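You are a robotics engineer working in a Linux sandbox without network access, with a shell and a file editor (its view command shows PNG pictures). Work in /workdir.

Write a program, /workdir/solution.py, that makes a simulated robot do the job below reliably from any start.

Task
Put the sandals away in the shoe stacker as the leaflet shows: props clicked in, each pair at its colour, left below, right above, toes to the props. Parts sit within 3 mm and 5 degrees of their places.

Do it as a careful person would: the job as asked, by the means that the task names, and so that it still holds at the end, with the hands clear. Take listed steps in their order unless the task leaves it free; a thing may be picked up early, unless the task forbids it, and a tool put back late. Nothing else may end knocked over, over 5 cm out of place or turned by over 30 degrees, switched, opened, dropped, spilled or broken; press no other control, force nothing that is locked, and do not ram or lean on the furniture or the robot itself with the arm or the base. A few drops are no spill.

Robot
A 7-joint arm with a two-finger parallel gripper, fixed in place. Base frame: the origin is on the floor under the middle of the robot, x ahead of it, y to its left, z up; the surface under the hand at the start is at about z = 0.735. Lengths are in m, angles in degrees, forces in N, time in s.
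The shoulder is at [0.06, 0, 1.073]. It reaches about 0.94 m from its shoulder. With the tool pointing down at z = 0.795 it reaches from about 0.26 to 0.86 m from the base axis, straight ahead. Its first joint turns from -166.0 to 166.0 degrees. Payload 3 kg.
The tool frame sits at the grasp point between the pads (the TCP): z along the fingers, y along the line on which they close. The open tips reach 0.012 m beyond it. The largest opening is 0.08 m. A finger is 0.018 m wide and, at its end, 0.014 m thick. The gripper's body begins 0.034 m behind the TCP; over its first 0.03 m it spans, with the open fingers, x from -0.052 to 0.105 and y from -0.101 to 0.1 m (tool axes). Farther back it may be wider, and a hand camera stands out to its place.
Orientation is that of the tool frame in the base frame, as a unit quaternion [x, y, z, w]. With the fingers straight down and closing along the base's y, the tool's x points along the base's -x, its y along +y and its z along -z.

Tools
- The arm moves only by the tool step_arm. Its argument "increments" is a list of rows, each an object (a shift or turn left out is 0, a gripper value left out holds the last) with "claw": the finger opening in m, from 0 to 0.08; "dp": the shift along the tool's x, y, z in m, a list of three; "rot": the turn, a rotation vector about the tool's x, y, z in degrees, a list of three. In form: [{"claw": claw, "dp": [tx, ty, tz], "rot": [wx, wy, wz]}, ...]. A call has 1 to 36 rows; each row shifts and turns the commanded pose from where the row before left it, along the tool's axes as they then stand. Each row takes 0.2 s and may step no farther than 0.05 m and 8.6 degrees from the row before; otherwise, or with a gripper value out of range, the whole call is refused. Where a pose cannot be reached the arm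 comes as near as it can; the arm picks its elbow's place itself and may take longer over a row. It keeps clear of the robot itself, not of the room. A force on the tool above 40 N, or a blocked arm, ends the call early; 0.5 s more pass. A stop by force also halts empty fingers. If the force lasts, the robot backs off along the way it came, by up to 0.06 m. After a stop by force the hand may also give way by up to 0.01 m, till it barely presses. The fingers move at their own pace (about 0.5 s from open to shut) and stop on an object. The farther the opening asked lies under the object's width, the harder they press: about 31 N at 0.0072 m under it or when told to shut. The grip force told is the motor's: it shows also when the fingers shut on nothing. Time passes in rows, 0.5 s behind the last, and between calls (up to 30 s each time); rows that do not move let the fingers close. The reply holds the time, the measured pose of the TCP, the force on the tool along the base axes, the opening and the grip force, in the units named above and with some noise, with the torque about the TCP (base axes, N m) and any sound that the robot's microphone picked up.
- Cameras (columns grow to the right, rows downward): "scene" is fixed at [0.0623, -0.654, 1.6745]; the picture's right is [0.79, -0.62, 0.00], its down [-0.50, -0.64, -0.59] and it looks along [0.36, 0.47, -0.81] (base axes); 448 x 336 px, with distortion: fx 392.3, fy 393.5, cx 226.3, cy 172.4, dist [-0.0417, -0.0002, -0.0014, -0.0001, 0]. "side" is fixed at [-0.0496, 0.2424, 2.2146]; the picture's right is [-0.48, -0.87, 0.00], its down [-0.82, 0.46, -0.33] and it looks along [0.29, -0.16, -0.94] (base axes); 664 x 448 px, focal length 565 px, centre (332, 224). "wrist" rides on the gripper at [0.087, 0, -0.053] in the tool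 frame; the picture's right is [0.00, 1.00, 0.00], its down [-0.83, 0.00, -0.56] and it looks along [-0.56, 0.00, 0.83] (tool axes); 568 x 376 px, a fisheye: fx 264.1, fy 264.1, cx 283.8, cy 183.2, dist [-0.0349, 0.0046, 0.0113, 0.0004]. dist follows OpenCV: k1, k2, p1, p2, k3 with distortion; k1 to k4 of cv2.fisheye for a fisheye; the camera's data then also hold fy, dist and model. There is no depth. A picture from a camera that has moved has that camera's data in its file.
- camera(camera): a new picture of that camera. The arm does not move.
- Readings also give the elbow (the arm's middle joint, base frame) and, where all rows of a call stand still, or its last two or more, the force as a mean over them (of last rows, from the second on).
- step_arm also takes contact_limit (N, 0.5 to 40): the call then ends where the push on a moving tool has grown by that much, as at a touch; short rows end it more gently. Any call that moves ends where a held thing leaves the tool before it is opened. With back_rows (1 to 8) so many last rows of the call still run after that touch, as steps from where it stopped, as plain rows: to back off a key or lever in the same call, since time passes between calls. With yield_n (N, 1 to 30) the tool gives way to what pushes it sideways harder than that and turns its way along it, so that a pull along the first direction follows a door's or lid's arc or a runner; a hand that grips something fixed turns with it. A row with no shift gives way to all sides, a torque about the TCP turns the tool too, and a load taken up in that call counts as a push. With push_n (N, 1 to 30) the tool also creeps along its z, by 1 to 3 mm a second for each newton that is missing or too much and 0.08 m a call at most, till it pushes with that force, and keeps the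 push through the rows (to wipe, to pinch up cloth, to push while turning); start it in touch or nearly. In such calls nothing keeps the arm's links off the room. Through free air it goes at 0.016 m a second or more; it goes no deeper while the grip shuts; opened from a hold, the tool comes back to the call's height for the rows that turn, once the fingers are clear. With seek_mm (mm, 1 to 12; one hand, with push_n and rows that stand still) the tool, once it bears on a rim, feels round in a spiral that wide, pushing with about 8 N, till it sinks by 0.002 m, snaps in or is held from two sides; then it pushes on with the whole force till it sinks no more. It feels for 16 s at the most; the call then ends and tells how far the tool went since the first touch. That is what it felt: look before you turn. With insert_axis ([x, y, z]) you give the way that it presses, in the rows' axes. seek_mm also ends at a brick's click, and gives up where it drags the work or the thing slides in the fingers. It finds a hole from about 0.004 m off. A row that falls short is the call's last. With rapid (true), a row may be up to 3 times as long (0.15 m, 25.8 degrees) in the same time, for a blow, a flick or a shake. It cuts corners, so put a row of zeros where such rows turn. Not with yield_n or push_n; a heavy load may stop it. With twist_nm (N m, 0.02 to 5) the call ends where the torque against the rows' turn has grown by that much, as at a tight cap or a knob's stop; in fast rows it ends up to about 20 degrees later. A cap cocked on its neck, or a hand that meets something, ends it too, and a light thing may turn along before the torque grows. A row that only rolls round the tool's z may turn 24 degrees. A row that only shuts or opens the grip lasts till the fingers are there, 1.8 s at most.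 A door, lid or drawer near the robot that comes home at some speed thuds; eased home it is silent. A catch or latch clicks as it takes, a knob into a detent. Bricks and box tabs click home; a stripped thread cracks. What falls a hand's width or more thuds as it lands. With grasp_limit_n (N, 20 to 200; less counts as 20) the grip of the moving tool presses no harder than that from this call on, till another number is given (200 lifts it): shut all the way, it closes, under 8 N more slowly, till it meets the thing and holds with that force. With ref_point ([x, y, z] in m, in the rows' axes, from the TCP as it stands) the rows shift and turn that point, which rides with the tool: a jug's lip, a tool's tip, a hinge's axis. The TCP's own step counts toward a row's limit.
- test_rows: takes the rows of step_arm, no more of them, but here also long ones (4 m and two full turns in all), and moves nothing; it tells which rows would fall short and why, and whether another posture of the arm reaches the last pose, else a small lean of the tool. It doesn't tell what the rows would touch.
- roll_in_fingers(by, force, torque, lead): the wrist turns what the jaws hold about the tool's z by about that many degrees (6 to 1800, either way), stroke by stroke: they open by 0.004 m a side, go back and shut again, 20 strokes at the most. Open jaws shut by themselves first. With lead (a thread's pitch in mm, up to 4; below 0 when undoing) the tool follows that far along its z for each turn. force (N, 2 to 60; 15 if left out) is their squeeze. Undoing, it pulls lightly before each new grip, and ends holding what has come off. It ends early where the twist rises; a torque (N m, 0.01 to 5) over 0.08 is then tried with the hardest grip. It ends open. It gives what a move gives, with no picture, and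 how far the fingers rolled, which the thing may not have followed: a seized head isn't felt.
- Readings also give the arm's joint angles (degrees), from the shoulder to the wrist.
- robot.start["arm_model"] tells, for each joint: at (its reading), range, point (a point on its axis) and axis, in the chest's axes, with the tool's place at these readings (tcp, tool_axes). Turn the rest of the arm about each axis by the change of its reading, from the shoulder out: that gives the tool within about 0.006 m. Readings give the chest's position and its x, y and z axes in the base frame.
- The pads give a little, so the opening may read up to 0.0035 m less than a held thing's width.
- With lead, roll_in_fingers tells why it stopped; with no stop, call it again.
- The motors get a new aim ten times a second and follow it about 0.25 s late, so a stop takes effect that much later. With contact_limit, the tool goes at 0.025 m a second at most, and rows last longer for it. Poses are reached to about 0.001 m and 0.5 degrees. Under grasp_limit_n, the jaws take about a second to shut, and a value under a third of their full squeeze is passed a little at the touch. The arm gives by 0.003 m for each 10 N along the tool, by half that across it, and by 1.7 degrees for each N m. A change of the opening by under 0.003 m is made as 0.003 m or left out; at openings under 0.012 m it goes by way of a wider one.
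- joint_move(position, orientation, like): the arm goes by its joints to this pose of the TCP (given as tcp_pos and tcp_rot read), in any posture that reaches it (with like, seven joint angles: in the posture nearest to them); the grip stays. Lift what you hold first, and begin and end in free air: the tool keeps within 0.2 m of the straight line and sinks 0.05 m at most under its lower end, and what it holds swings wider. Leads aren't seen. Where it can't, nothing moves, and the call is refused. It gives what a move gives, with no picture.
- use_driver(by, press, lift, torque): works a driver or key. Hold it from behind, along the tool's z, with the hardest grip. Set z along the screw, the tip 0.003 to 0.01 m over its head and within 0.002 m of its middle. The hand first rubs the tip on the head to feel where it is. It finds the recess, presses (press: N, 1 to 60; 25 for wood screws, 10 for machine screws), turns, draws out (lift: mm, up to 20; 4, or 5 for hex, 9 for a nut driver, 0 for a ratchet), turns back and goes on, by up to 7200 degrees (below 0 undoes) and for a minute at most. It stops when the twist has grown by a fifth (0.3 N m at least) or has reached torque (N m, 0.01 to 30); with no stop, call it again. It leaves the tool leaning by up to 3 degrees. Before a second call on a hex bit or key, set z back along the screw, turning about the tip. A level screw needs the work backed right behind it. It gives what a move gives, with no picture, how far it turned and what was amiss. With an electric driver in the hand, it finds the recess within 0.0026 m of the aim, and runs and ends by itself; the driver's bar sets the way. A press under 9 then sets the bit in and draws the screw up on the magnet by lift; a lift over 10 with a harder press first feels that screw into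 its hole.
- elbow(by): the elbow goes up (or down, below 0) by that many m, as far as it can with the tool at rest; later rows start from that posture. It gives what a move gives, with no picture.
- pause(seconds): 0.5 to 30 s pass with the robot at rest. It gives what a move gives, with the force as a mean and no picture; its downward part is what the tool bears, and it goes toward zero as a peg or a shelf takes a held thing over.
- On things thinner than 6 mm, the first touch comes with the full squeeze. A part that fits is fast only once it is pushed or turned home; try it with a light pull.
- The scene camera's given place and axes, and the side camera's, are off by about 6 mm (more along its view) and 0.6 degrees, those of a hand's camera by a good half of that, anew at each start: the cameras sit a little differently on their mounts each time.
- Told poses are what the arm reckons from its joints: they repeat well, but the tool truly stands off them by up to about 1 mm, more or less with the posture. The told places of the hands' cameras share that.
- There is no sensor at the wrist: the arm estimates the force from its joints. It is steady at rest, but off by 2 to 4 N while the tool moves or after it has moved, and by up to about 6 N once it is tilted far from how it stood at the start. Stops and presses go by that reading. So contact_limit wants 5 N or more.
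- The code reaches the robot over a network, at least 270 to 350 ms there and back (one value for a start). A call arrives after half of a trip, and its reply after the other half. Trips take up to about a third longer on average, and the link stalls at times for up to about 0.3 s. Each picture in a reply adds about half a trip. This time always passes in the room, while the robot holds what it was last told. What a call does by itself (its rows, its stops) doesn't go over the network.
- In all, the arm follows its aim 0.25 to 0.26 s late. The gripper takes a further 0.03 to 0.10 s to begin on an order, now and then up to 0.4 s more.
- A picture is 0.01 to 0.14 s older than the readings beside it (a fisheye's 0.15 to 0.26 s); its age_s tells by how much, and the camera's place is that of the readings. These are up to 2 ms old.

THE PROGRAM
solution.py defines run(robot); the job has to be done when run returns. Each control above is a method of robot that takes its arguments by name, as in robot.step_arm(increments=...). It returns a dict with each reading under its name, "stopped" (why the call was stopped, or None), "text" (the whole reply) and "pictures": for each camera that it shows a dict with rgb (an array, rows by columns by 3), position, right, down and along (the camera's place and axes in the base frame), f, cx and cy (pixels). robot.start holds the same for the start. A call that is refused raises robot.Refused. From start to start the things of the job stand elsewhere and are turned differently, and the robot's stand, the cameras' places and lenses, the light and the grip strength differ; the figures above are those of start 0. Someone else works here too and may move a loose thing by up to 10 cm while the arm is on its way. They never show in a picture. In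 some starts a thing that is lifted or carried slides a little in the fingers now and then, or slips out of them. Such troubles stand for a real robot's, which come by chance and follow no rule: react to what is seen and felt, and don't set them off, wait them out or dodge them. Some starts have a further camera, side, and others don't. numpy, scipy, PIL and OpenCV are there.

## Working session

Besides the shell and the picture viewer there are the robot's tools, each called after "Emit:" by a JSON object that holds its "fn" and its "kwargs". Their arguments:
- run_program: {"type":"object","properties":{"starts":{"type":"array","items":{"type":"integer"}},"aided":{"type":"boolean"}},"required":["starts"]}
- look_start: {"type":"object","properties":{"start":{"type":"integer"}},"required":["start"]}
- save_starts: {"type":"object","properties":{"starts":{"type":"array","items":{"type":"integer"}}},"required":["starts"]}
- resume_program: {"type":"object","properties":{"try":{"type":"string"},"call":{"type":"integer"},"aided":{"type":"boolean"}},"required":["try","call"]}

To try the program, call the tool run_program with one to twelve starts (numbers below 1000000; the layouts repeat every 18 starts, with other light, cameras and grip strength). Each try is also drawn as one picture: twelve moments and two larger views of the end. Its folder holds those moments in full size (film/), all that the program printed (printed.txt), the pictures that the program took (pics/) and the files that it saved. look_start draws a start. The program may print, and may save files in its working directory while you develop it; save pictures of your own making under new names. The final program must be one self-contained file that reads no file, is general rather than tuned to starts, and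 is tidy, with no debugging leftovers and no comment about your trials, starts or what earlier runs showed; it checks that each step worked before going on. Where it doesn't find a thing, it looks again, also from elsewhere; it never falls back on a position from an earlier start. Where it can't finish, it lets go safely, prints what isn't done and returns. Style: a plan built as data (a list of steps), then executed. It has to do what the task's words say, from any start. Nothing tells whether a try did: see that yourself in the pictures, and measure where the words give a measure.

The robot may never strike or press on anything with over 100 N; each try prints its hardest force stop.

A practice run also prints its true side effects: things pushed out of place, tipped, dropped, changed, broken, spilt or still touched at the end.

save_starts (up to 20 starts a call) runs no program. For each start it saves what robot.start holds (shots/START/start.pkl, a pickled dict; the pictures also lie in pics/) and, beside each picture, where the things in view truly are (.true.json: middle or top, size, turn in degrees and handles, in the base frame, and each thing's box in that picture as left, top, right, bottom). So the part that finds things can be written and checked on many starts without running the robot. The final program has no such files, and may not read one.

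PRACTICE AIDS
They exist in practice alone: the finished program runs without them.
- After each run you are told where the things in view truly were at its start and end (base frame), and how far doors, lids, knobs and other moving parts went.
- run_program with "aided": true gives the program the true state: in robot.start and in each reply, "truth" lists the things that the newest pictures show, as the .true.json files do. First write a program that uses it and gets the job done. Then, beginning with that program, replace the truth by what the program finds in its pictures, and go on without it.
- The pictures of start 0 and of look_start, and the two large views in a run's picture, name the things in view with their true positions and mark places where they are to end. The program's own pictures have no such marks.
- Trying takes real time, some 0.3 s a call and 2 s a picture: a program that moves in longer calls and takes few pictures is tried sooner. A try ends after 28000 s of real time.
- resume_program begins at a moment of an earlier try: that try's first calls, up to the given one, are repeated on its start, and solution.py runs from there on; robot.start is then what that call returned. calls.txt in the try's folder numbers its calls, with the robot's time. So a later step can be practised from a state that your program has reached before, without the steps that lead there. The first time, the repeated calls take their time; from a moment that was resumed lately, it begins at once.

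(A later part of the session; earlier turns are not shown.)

View /workdir/v/a.png

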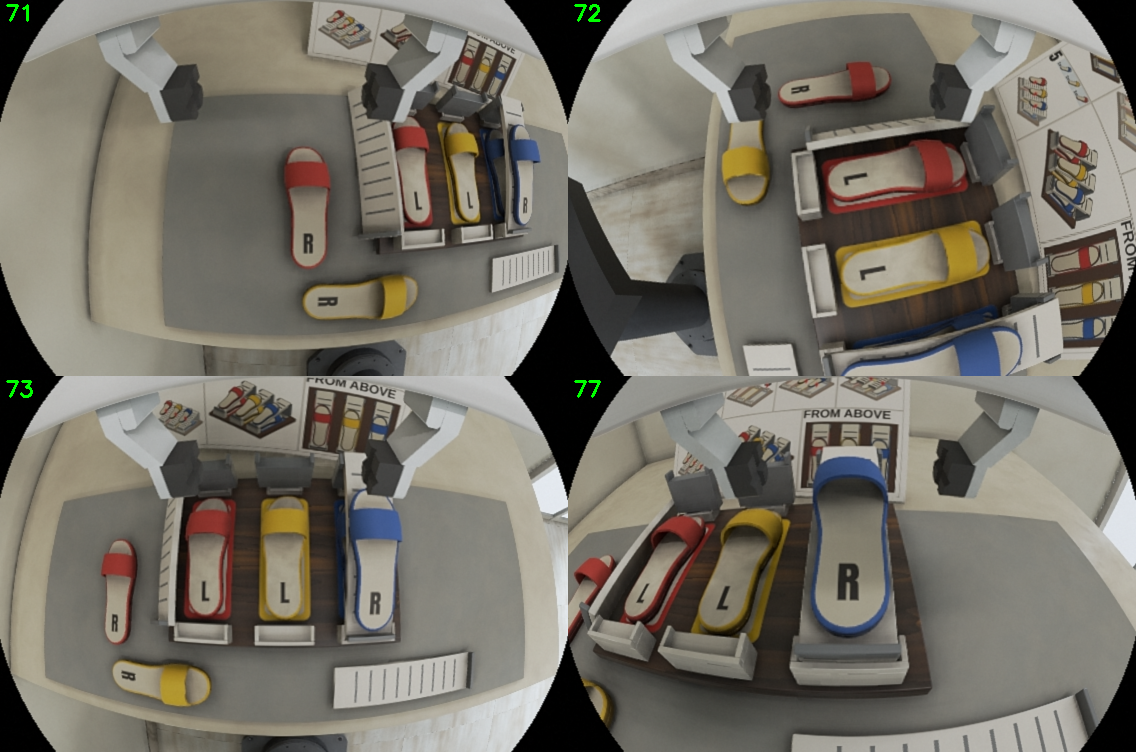

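```bash
cd /workdir; ls; wc -l src/*.py
```

```text
aided1.py
boxfit.py
build.sh
cal0.npy
cal0.py
d0.npy
debug.py
dev.py
e2.py
ed.py
exp1.py
f1.py
f2.py
f3.py
f4.py
geo.py
kin.py
lay.py
leaf.pkl
lg.sh
lib0.py
lib1.py
mont.py
pics
refine.py
refine2.py
replay.py
runs
shots
solution.py
sp.pkl
src
start0
t1.py
t10.py
t11.py
t12.py
t13.py
t14.py
t15.py
t16.py
t17.py
t18.py
t19.py
t2.py
t20.py
t21.py
t22.py
t23.py
t24.py
t3.py
t4.py
t5.py
t6.py
t7.py
t8.py
t9.py
undist.py
v
  111 src/a_geometry.py
  160 src/b_shapes.py
  200 src/c_vision.py
  184 src/d_arm.py
  231 src/e_scene.py
  320 src/f_hand.py
  138 src/g_job.py
 1344 total
```

```bash
cd /workdir; cat src/a_geometry.py src/b_shapes.py
```

```text
"""Put the sandals away in the shoe stacker, as its leaflet shows.

The parts are found by fitting their known shapes to pictures from the hand camera. Lengths are
in millimetres and angles in degrees; a pose is a 4x4 matrix in the robot's base frame.
"""
from collections import namedtuple
from contextlib import suppress
from itertools import product

import cv2
import numpy as np
from numpy.linalg import inv, norm
from scipy.interpolate import CubicSpline
from scipy.optimize import least_squares
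from scipy.spatial.transform import Rotation


# ------------------------------------------------------------------------------------ geometry

def pose(x=0, y=0, z=0, yaw=0, pitch=0, roll=0):
    """A pose from its place and angles; a positive pitch raises its x axis."""
    T = np.eye(4)
    T[:3, :3] = Rotation.from_euler('ZYX', [yaw, -pitch, roll], degrees=True).as_matrix()
    T[:3, 3] = x, y, z
    return T


def nudge(step):
    """The pose, or poses, of a shift and a rotation vector (six numbers)."""
    step = np.asarray(step, float)
    T = np.tile(np.eye(4), step.shape[:-1] + (1, 1))
    T[..., :3, :3] = Rotation.from_rotvec(step[..., 3:], degrees=True).as_matrix()
    T[..., :3, 3] = step[..., :3]
    return T


def offset(A, B):
    """The shift and rotation vector that lead from pose A to pose B, along A's axes."""
    D = inv(A) @ B
    return np.r_[D[:3, 3], Rotation.from_matrix(D[:3, :3]).as_rotvec(degrees=True)]


def apply(T, points):
    return points @ T[..., :3, :3].swapaxes(-1, -2) + T[..., None, :3, 3]


def raised(T, by):
    T = T.copy()
    T[2, 3] += by
    return T


def at_height(T, z):
    return raised(T, z - T[2, 3])


def wrap(angle):
    return (angle + 180) % 360 - 180


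def heading(T):
    """The direction, seen from above, at right angles to the pose's y axis."""
    return np.degrees(np.arctan2(-T[0, 1], T[1, 1]))


def slant(axis):
    """The angle between a unit vector and the vertical."""
    return np.degrees(np.arccos(np.clip(axis[2], -1, 1)))


def lattice(xs, ys, zs):
    return np.array(list(product(xs, ys, zs)), float)


def boxes(*spans):
    """Boxes from spans (x0, x1, y0, y1, z0, z1), each as the map of the unit cube onto it."""
    spans = np.array(spans, float).reshape(-1, 3, 2)
    B = np.tile(np.eye(4), (len(spans), 1, 1))
    B[:, range(3), range(3)] = abs(spans[..., 1] - spans[..., 0]) / 2
    B[:, :3, 3] = spans.mean(2)
    return B


def corners(solids):
    return apply(solids, lattice((-1, 1), (-1, 1), (-1, 1))).reshape(-1, 3)


def gap(A, B):
    """The clearance between two sets of boxes, at most 60; below zero where they overlap."""
    reach = [abs(S[:, :3, :3]).sum(2) for S in (A, B)]
    apart = A[:, None, :3, 3] - B[None, :, :3, 3]
    i, j = np.nonzero((abs(apart) - reach[0][:, None] - reach[1]).max(2) < 60)
    if not len(i):
        return 60.0
    a, b = A[i, :3, :3].swapaxes(1, 2), B[j, :3, :3].swapaxes(1, 2)
    axes = np.hstack([a, b, np.cross(a[:, :, None], b[:, None]).reshape(-1, 9, 3)])
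    length = norm(axes, axis=2)
    spans = abs(axes @ np.hstack([a, b]).swapaxes(1, 2)).sum(2)
    clear = (abs(axes @ apart[i, j, :, None])[..., 0] - spans) / np.maximum(length, 1e-6)
    return min(60.0, np.where(length > 1e-3, clear, -np.inf).max(1).min())


def hidden(points, eye, solids):
    """Which of the points are hidden from the eye by the boxes."""
    into = inv(solids)
    inner = 1 - 0.6 / norm(solids[:, :3, :3], axis=1)[:, None]
    start = apply(into, points)
    way = apply(into, eye[None]) - start + 1e-9
    t0, t1 = (-inner - start) / way, (inner - start) / way
    enter, leave = np.minimum(t0, t1).max(2), np.maximum(t0, t1).min(2)
    return ((leave > np.maximum(enter, 0)) & (enter < 1)).any(0)


# -------------------------------------------------------------------------------------- shapes

RED, YELLOW, BLUE, VIVID, PALE, SLATE, DARK, LINE = range(8)
COLOURS = {'yellow': YELLOW, 'red': RED, 'blue': BLUE}

# edges: rows of a point, the edge's direction, the way to its paler side (zero if not known) and
#   from where it shows: 1 only from its paler side, -1 only from the other, 0 from anywhere.
# patches: (points, tint, weight); a negative weight says that the points must not show the tint.
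Shape = namedtuple('Shape', 'edges patches solids')
UP = np.array([0.0, 0.0, 1.0])


def line(*stops, paler=0, rim=False, step=3.0, margin=1.5):
    """Edge rows along straight pieces; paler is 1 or -1 for the left or right side, or 'up'."""
    rows = []
    for a, b in zip(np.array(stops[:-1], float), np.array(stops[1:], float)):
        length = norm(b - a)
        way = (b - a) / length
        side = UP if paler == 'up' else paler * np.cross(UP, way)
        for s in np.linspace(margin, length - margin, max(2, round(length / step))):
            rows.append([*(a + s * way), *way, *side, rim])
    return np.array(rows)


def ring(x0, x1, y0, y1, z, **options):
    return line((x0, y0, z), (x1, y0, z), (x1, y1, z), (x0, y1, z), (x0, y0, z), **options)


def posts(xs, ys, z0, z1):
    return np.vstack([line((x, y, z0), (x, y, z1)) for x, y in product(xs, ys)])


def curve(stops, count, closed=False):
    """Edge rows along a smooth curve through the stops."""
    stops = np.array(stops + stops[:1] if closed else stops, float)
    along = np.r_[0, np.cumsum(norm(np.diff(stops, axis=0), axis=1))]
    spline = CubicSpline(along, stops, bc_type='periodic' if closed else 'natural')
    s = (np.arange(count) + 0.5) * along[-1] / count
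    way = spline(s, 1) / norm(spline(s, 1), axis=1)[:, None]
    return np.c_[spline(s), way, np.zeros((count, 4))]


def placed(edges, T):
    turn = T[:3, :3].T
    return np.c_[apply(T, edges[:, :3]), edges[:, 3:6] @ turn, edges[:, 6:9] @ turn, edges[:, 9]]


def joined(*members):
    """One shape out of (shape, pose) pairs."""
    return Shape(np.vstack([placed(shape.edges, T) for shape, T in members]),
                 [(apply(T, points), tint, weight) for shape, T in members for points, tint, weight in shape.patches],
                 np.concatenate([T @ shape.solids for shape, T in members]))


BAYS = (100, 0, -100)


def base_shape():
    """Origin: the middle of the middle bay. x runs from the cradles to the sockets."""
    edges, solids = [], [(-117.5, 117.5, -155, 155, -14.5, -0.5)]
    for y in BAYS:
        socket, cradle = (88.4, 113.5, y - 24.5, y + 24.5), (-111.5, -88.9, y - 34, y + 34)
        edges += [ring(-82.4, 82.4, y - 31.9, y + 31.9, 0, step=6, margin=12),
                  ring(-75.1, 75.1, y - 24.8, y + 24.8, 0, paler=1, step=6, margin=9),
                  ring(*socket, 12.7, paler=1, rim=True), ring(*socket, 0.4, paler='up', step=4),
                  ring(92.8, 109.1, y - 20.2, y + 20.2, 12.7, paler=-1),
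                  line((-88.9, y + 34, 26.6), (-111.5, y + 34, 26.6), (-111.5, y - 34, 26.6),
                       (-88.9, y - 34, 26.6), paler=1, rim=True, step=4),
                  line((-88.9, y - 29, 19), (-88.9, y + 29, 19), paler=1, rim=True, step=4),
                  ring(*cradle, 0.4, paler='up', step=4)]
        solids += [(*socket, 0, 12.7), (*cradle, 0, 19), (-111.5, -107.1, y - 34, y + 34, 19, 26.6),
                   (-111.5, -88.9, y + 30.1, y + 34, 19, 26.6), (-111.5, -88.9, y - 34, y - 30.1, 19, 26.6)]
    patches = [(np.vstack([BAY_FRAME + (0, y, 0) for y in BAYS]), VIVID, 2),
               (lattice((-60, 0, 60), [y + d for y in BAYS for d in (-14, 14)], (0,)), PALE, 1),
               (lattice((-100, -30, 30, 100), (-145, -50, 50, 145), (0,)), DARK, 1),
               (lattice((-100,), [y + d for y in BAYS for d in (-25, 0, 25)], (20,)), PALE, 1)]
    return Shape(np.vstack(edges), patches, boxes(*solids))


def prop_shape():
    """Origin: the middle of the tenon's foot. The ears stand apart along y."""
    t, w, ear, tenon, waist, shoulder = 7.55, 34.7, 30.4, 19.65, 14.8, 64.1
    edges = [ring(-t, t, -ear, ear, shoulder), ring(-t, t, ear, w, 75), ring(-t, t, -w, -ear, 75),
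             ring(-t, t, -tenon, tenon, 0), posts((-t, t), (-w, w), waist, 75),
             posts((-t, t), (-ear, ear), shoulder, 75), posts((-t, t), (-tenon, tenon), 0, waist)]
    for s in (-1, 1):
        edges.append(line((-t, s * tenon, waist), (-t, s * w, waist), (t, s * w, waist), (t, s * tenon, waist)))
    body = np.vstack([lattice((-4, 4), (-30, -10, 10, 30), (20, 40, 60)), lattice((0,), (-15, 15), (5,)),
                      lattice((0,), (-32.5, 32.5), (70,))])
    around = np.vstack([lattice((0,), (-43, 43), (20, 40, 60)), lattice((0,), (-15, 15), (80,)),
                        lattice((-17, 17), (-25, 0, 25), (20, 60))])
    solids = boxes((-t, t, -w, w, waist, shoulder), (-t, t, -tenon, tenon, 0, waist + 2),
                   (-t, t, ear, w, shoulder - 2, 75), (-t, t, -w, -ear, shoulder - 2, 75))
    return Shape(np.vstack(edges), [(body, SLATE, 2), (around, SLATE, -1)], solids)


def deck_shape():
    """Origin: the middle of the underside. x runs from the lip to the far end."""
    w, stripes = 28.8, -78.2 + 20 * np.arange(9)
    edges = [ring(-105.1, 111, -w, w, 8.9, paler=1, step=4), ring(-110.4, -105.1, -w, w, 20.5, step=6)]
    for x, side in product(stripes, (-1, 1)):
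        edges.append(line((x - 1.54 * side, -22, 9.3), (x - 1.54 * side, 22, 9.3), paler=side, step=8, margin=3))
    around = np.vstack([lattice((-80, -25, 25, 80), (-39, 39), (9,)), lattice((120,), (-15, 15), (9,))])
    patches = [(lattice((-88, -48, -8, 32, 72, 104), (-23, 23), (9,)), PALE, 2),
               (lattice(stripes, (-12, 12), (9,)), LINE, 1),
               (lattice((-108,), (-20, 0, 20), (21,)), PALE, -0.5), (around, PALE, -1)]
    return Shape(np.vstack(edges), patches, boxes((-111, 111, -w, w, 0, 9), (-110.6, -105, -w, w, 7, 20.6)))


def sandal_shape(tint, side):
    """Origin: the middle of the sole's underside. x runs to the toe; side is 1 for a left one."""
    outline = curve([(x, side * y, 14.1 + 0.72 * (x / 80 + (x / 80) ** 2)) for x, y in INSOLE], 110, closed=True)
    outline[:, 6:9] = side * np.cross(UP, outline[:, 3:6])
    edges = [outline[(outline[:, 0] < 17) | (outline[:, 0] > 58)],
             line(*[(x, y, 13.7) for x, y in LETTERS[side]], paler=-1, step=5.5, margin=1.2)]
    for x, middle, outward, shows, heights in ((20, 1.1, -1, -1, (39.5, 36.1, 29)), (20, 1.1, -1, 1, (36.8, 33, 22.6)),
                                               (52.2, -1.3, 1, -1, (34.4, 31.7, 25.8)), (52.2, -1.3, 1, 1, (31.7, 28.6, 19.5))):
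        edges.append(curve([(x, side * middle + y, heights[k]) for y, k in zip((-24, -16, 0, 16, 24), (2, 1, 0, 1, 2))], 14))
        edges[-1][:, 6:] = outward, 0, 0, shows
    strap = np.vstack([lattice((25, 36, 47), (-7, 7), (35,)), lattice((25, 36, 47), (-22, 22), (28,))])
    patches = [(strap, tint, 2), (lattice((-69, -28, -12, 2, 66), (-9 * side, 9 * side), (14,)), PALE, 1),
               (outline[::6, :3] - 1.5 * outline[::6, 6:9] - UP, tint, 1),
               (lattice((-58, -49, -40), (2.7,), (14,)), LINE, 0.5)]
    sole = boxes((-80, 5, -20.8 * side, 25 * side, 0, 13.5), (5, 66, -29.5, 29.5, 0, 13.5),
                 (66, 80, -22.5 * side, 17.5 * side, 0, 13.5))
    arch = [pose(36, y, z, pitch=pitch, roll=-roll) @ boxes((-16, 16, -half, half, -3.5, 0))[0]
            for y, z, pitch, roll, half in ((0, 36.6, -9, 0, 10), (15, 34, -7, 25, 9), (-15, 34, -7, -25, 9),
                                            (26, 22.5, 0, 68, 10), (-26, 22.5, 0, -68, 10))]
    return Shape(np.vstack(edges), patches, np.array([*sole, *arch]))


def leaflet_shape():
    """Origin: the middle of the bottom edge. It is known by its dark picture of the stacker from above."""
    face = pose(pitch=60)
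    patches = [(lattice((73,), (y,), (0,)), tint, 0.5) for y, tint in ((-82, RED), (-126, YELLOW), (-170, BLUE))]
    patches += [(lattice((30, 70, 110), (-62, -104, -148, -190), (0,)), DARK, 1),
                (lattice((10, 45, 100), (-48, -82, -126, -170, -202), (0,)), PALE, 1)]
    return Shape(placed(ring(17.5, 121.5, -194.5, -57, 0, paler=-1), face),
                 [(apply(face, points), tint, weight) for points, tint, weight in patches],
                 face @ boxes((0, 306, -210, 210, -12, -1)))


def board_shape():
    """Origin: the middle of the top."""
    inside = np.vstack([lattice((-165, 165), range(-400, 401, 50), (0,)), lattice(range(-150, 151, 30), (-440, 440), (0,))])
    outside = np.vstack([lattice((185,), range(-400, 401, 50), (0,)), lattice(range(-150, 151, 30), (-460, 460), (0,))])
    return Shape(ring(-175, 175, -450, 450, 0, paler=-1, step=10), [(inside, DARK, 1), (outside, DARK, -1)],
                 boxes((-175, 175, -450, 450, -8, 0)))


BAY_FRAME = np.vstack([lattice((-50, 0, 50), (-28.4, 28.4), (0,)), lattice((-79, 79), (0,), (0,))])
INSOLE = [(-77, 2.1), (-73.8, -9.7), (-64.9, -16.7), (-53.4, -18.3), (-33.4, -17.7), (-13.4, -17.5),
          (1.7, -19.6), (19.9, -23.9), (36.7, -25.8), (53.4, -25.5), (67.5, -21.9), (75.5, -13.8),
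          (77, -2.9), (74.3, 8.1), (65.6, 17.2), (53.6, 22.9), (36.5, 25), (16.6, 25.6),
          (1.7, 23.5), (-13.4, 22.2), (-33.4, 22.1), (-53.3, 21.7), (-64.2, 19.4), (-72.4, 12.8)]
LETTERS = {1: [(-35.4, 4.8), (-60.5, 4.8), (-60.5, -5.2), (-56.5, -5.2), (-56.5, 0.1), (-35.4, 0.1), (-35.4, 4.8)],
           -1: [(-35.4, 5.4), (-60.5, 5.4), (-60.5, -6.3), (-37.9, -6.3), (-35.4, -3.3), (-35.4, 5.4)]}
BASE, PROP, DECK, LEAFLET, BOARD = base_shape(), prop_shape(), deck_shape(), leaflet_shape(), board_shape()
```

```bash
cd /workdir; cat src/c_vision.py
```

```text
# -------------------------------------------------------------------------------------- vision

def ramp(value, low, high):
    return np.clip((value - low) / (high - low), 0, 1)


def sample(image, pixels, mode=cv2.INTER_LINEAR):
    """The image's values at an array of (column, row) places with two leading axes."""
    return cv2.remap(image, pixels.astype(np.float32), None, mode)


class View:
    """A picture from the hand camera, with the lens and the place that it was taken from."""

    def __init__(self, picture, hand, fingers, mount):
        self.told = np.eye(4)
        axes = np.array([picture['right'], picture['down'], picture['along']]).T
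        self.told[:3, :3] = Rotation.from_matrix(axes).as_matrix()
        self.told[:3, 3] = np.array(picture['position']) * 1000
        self.camera = self.told @ mount
        self.focal = np.array([picture['f'], picture['fy']])
        self.centre = np.array([picture['cx'], picture['cy']])
        self.bend = np.r_[picture['dist'][::-1], 1]
        self.rgb = cv2.GaussianBlur(picture['rgb'].astype(np.float32), (0, 0), 0.7)
        r, g, b = self.rgb.transpose(2, 0, 1)
        self.layers = np.dstack([(r + g + b) / 3, 1.5 * (b - r), 1.5 * g - 0.75 * (r + b), self.rgb.min(2)])
        rows, columns = np.indices(r.shape)
        palm = self.project(apply(hand, lattice((-23,), range(-150, 151, 10), (34,))))
        self.field = np.float32((np.hypot(columns - self.centre[0], rows - self.centre[1]) < 268) & (rows > 7)
                                & (rows < np.minimum(np.interp(columns, *palm.T), len(r) - 8)))
        self.fingers, self.tints = hand @ fingers, None
        self.free = self.field * (rows < len(r) - 40)
        for solid in self.fingers:
            outline = cv2.convexHull(self.project(apply(solid, lattice(*[(-1.1, 0, 1.1)] * 3))).astype(np.int32))
            cv2.fillConvexPoly(self.free, outline, 0)

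    def project(self, points, camera=None):
        camera = self.camera if camera is None else camera
        q = (points - camera[:3, 3]) @ camera[:3, :3]
        radius = np.hypot(q[..., 0], q[..., 1]) + 1e-9
        angle = np.minimum(np.arctan2(radius, q[..., 2]), 1.5)
        scale = angle * np.polyval(self.bend, angle * angle) / radius
        return self.centre + self.focal * q[..., :2] * scale[..., None]

    def sees(self, points, solids=()):
        seen = sample(self.field, self.project(points)[None])[0] > 0.5
        seen[seen] = ~hidden(points[seen], self.camera[:3, 3], np.array([*self.fingers, *solids]))
        return seen

    def sees_edges(self, edges, solids):
        on_paler_side = ((self.camera[:3, 3] - edges[:, :3]) * edges[:, 6:9]).sum(1)
        return self.sees(edges[:, :3], solids) & (on_paler_side * edges[:, 9] >= 0)

    def classify(self, grey):
        """Make a map for each tint. Colours count relative to the grey board as it is lit nearby."""
        rgb = (cv2.GaussianBlur(self.rgb, (0, 0), 0.8) + 3) / np.float32(grey + 3)
        coarse = np.log(rgb[::4, ::4])
        level = coarse.mean(2, keepdims=True)
        board = (abs(coarse - level).max(2) < 0.035) * (abs(level[..., 0]) < 0.42) * self.free[::4, ::4]
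        sums = cv2.GaussianBlur(np.dstack([coarse * board[..., None], board]), (0, 0), 14)
        rgb /= cv2.resize(np.exp(sums[..., :3] / (sums[..., 3:] + 0.02)), rgb.shape[1::-1])
        r, g, b = rgb.transpose(2, 0, 1)
        light, low, cool = rgb.mean(2), self.layers[..., 3], np.log(b / r)
        red = ramp(1 - np.maximum(g, b) / r, 0.25, 0.45) * ramp(r, 0.7, 1.0)
        yellow = ramp(1 - b / g, 0.2, 0.4) * ramp(g / r, 0.65, 0.75) * ramp(g, 0.7, 1.0)
        blue = ramp(1 - r / b, 0.22, 0.42)
        vivid = np.maximum.reduce([red, yellow, blue])
        pale = ramp(cv2.morphologyEx(light, cv2.MORPH_CLOSE, np.ones((7, 7))), 1.15, 1.45) * (1 - vivid)
        slate = np.maximum(ramp(cool, 0.025, 0.075), ramp(light, 0.8, 0.65) * ramp(cool, -0.05, 0))
        slate *= ramp(cool, 0.35, 0.25) * ramp(light, 1.6, 1.35)
        dark = ramp(light, 1.3, 1.0) * (1 - vivid)
        around = cv2.morphologyEx(low, cv2.MORPH_CLOSE, np.ones((11, 11)))
        thin = cv2.dilate(ramp(1 - (low + 5) / (around + 5), 0.08, 0.22), np.ones((3, 3))) * pale
        self.tints = [m * self.free for m in (red, yellow, blue, vivid, pale, slate, dark, thin)]

    def find_edges(self, edges, reach):
        """For each edge row: the way across it in the picture, how far off it shows, how clearly.

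        Distances are in pixels or, very close to the camera, in larger grains.
        """
        at, ahead, beside = self.project(edges[:, :3] + [[[0]], [[0.1]], [[0]]] * edges[:, 3:6]
                                         + [[[0]], [[0]], [[0.1]]] * edges[:, 6:9])
        along = (ahead - at) / (norm(ahead - at, axis=1)[:, None] + 1e-9)
        across = along[:, ::-1] * (-1, 1)
        paler = np.sign(((beside - at) * across).sum(1))[:, None]
        steps = np.arange(-reach - 1.5, reach + 1.6, 0.5)
        grain = np.maximum(1, 100 / norm(edges[:, :3] - self.camera[:3, 3], axis=1))[:, None]
        trace = at[:, None] + steps[:, None] * (grain * across)[:, None]
        profile = sum(sample(self.layers, trace + k * along[:, None], cv2.INTER_CUBIC) for k in (-1.5, 0, 1.5)) / 3
        rise = profile[:, 4:] - profile[:, :-4]
        rise = np.where(paler == 0, norm(rise[..., :3], axis=2), paler * rise[..., 3])
        before, middle, after = rise[:, :-2], rise[:, 1:-1], rise[:, 2:]
        strength = ramp(middle / (profile[:, 3:-3, 0] + 30), 0.02, 0.15) * (middle >= before) * (middle > after)
        strength *= np.sqrt(ramp(middle / (middle.max(1, keepdims=True) + 1e-6), 0, 0.7))
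        pick = np.arange(len(edges)), (strength / (1 + (steps[3:-3] / reach) ** 2)).argmax(1)
        bend = np.minimum(before[pick] - 2 * middle[pick] + after[pick], -1e-6)
        shift = steps[3:-3][pick[1]] + np.clip(0.25 * (before[pick] - after[pick]) / bend, -0.25, 0.25)
        return across / grain, shift, strength[pick]


def fit(shape, guess, views, doubt, others=(), reaches=(8, 5, 3, 3, 2, 2)):
    """Draw a pose onto the shape's edges in the views.

    doubt is how far the guess may be off along and about its own axes. Returns the pose, the
    share of the edges in sight that were found, and how many are in sight.
    """
    T, share, count = guess, 0.0, 0
    prior = 1 / np.square(doubt)
    tries = nudge(np.eye(6) * 0.01)
    for k, reach in enumerate(reaches):
        edges = placed(shape.edges, T)
        if k % 3 == 0:
            solids = np.array([*(T @ shape.solids), *others])
            sight = [(view, view.sees_edges(edges, solids)) for view in views]
        rows = []
        for view, seen in sight:
            if seen.any():
                across, shift, strength = view.find_edges(edges[seen], reach)
                moves = view.project(apply(T @ tries, shape.edges[seen, :3])) - view.project(edges[seen, :3])
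                rows.append(np.c_[(moves * across).sum(2).T / 0.01, shift, strength])
        if not rows:
            return guess, 0.0, 0
        J, shift, strength = np.split(np.vstack(rows), [6, 7], axis=1)
        shift, strength, step = shift[:, 0], strength[:, 0], np.zeros(6)
        for scale in np.array([1, 0.5, 0.25]) * reach:
            weight = strength / (1 + ((shift - J @ step) / scale) ** 2) ** 2 / reach
            step = np.linalg.solve(J.T * weight @ J + np.diag(prior),
                                   J.T * weight @ shift - prior * offset(guess, T))
        T, count = T @ nudge(step), len(shift)
        share = np.mean(ramp(strength, 0, 0.5) * ramp(abs(shift - J @ step), 1.6, 0.8))
    return T, share, count


def likeness(shape, poses, views):
    """For each pose and each patch of the shape, how well the pictures show its tint (0 to 1)."""
    marks = []
    for points, tint, weight in shape.patches:
        world = apply(poses, points)
        pixels = [view.project(world) for view in views]
        shown = sum(sample(view.tints[tint], p) for view, p in zip(views, pixels))
        seen = sum(sample(view.free, p) for view, p in zip(views, pixels))
        mean = (shown / np.maximum(seen, 1)).mean(1)
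        marks.append(mean if weight > 0 else 1 - mean)
    return np.array(marks).T


def home_in(shape, guess, views, doubt):
    """Move a rough pose to where the shape's patches suit the pictures best."""
    weights = np.array([abs(weight) for _, _, weight in shape.patches])
    chance, mean, spread = np.random.default_rng(0), np.zeros(6), np.diag(np.square(doubt))
    for _ in range(8):
        steps = chance.multivariate_normal(mean, spread, 200)
        marks = likeness(shape, guess @ nudge(steps), views) @ weights - 0.01 * np.square(steps / doubt).sum(1)
        best = steps[np.argsort(-marks)[:25]]
        mean, spread = best.mean(0), 0.7 * np.cov(best.T) + 0.3 * spread
    return guess @ nudge(mean)


class Survey:
    """Several views, flattened onto level grids, on which shapes are slid about to find them."""
    CELL = 4.0

    def __init__(self, views, frame, half):
        self.views, self.frame, self.levels = views, frame, {}
        xs, ys = (np.arange(-h, h + 1, self.CELL) for h in half)
        self.grid = lattice(xs, ys, (0,)).reshape(len(xs), len(ys), 3)

    def level(self, z):
        """Each tint's map at this height, as a mean over the views."""
        if z not in self.levels:
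            world = apply(self.frame, self.grid + (0, 0, z))
            shown, seen = 0, 1e-3
            for view in self.views:
                pixels, ray = view.project(world), view.camera[:3, 3] - world
                weight = np.float32((200 * ray[..., 2]) ** 2 / np.square(ray).sum(2) ** 2)
                shown = shown + weight * np.array([sample(m, pixels) for m in view.tints])
                seen = seen + weight * sample(view.free, pixels)
            self.levels[z] = np.pad(shown / seen, ((0, 0), (80, 80), (80, 80)))
        return self.levels[z]

    def candidates(self, shape, attitude, count, turns=48, span=360):
        """The likeliest poses of a shape that rests in this attitude, turned about the vertical."""
        rows, columns = self.grid.shape[:2]
        poses = [pose(yaw=yaw) @ attitude for yaw in np.arange(turns) * span / turns]
        marks = np.zeros((turns, rows, columns), np.float32)
        for mark, T in zip(marks, poses):
            for points, tint, weight in shape.patches:
                total = np.zeros_like(mark)
                for i, j, k in np.round(apply(T, points) / (self.CELL, self.CELL, 6)).astype(int):
                    total += self.level(6 * k)[tint, 80 + i:80 + i + rows, 80 + j:80 + j + columns]
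                mark += total * (weight / len(points))
        found = []
        for _ in range(count):
            k, i, j = np.unravel_index(marks.argmax(), marks.shape)
            found.append((marks[k, i, j], self.frame @ pose(*self.grid[i, j]) @ poses[k]))
            near = np.arange(k - turns // 8, k + turns // 8 + 1) % turns
            marks[near, max(i - 7, 0):i + 8, max(j - 7, 0):j + 8] = -9
        return found
```

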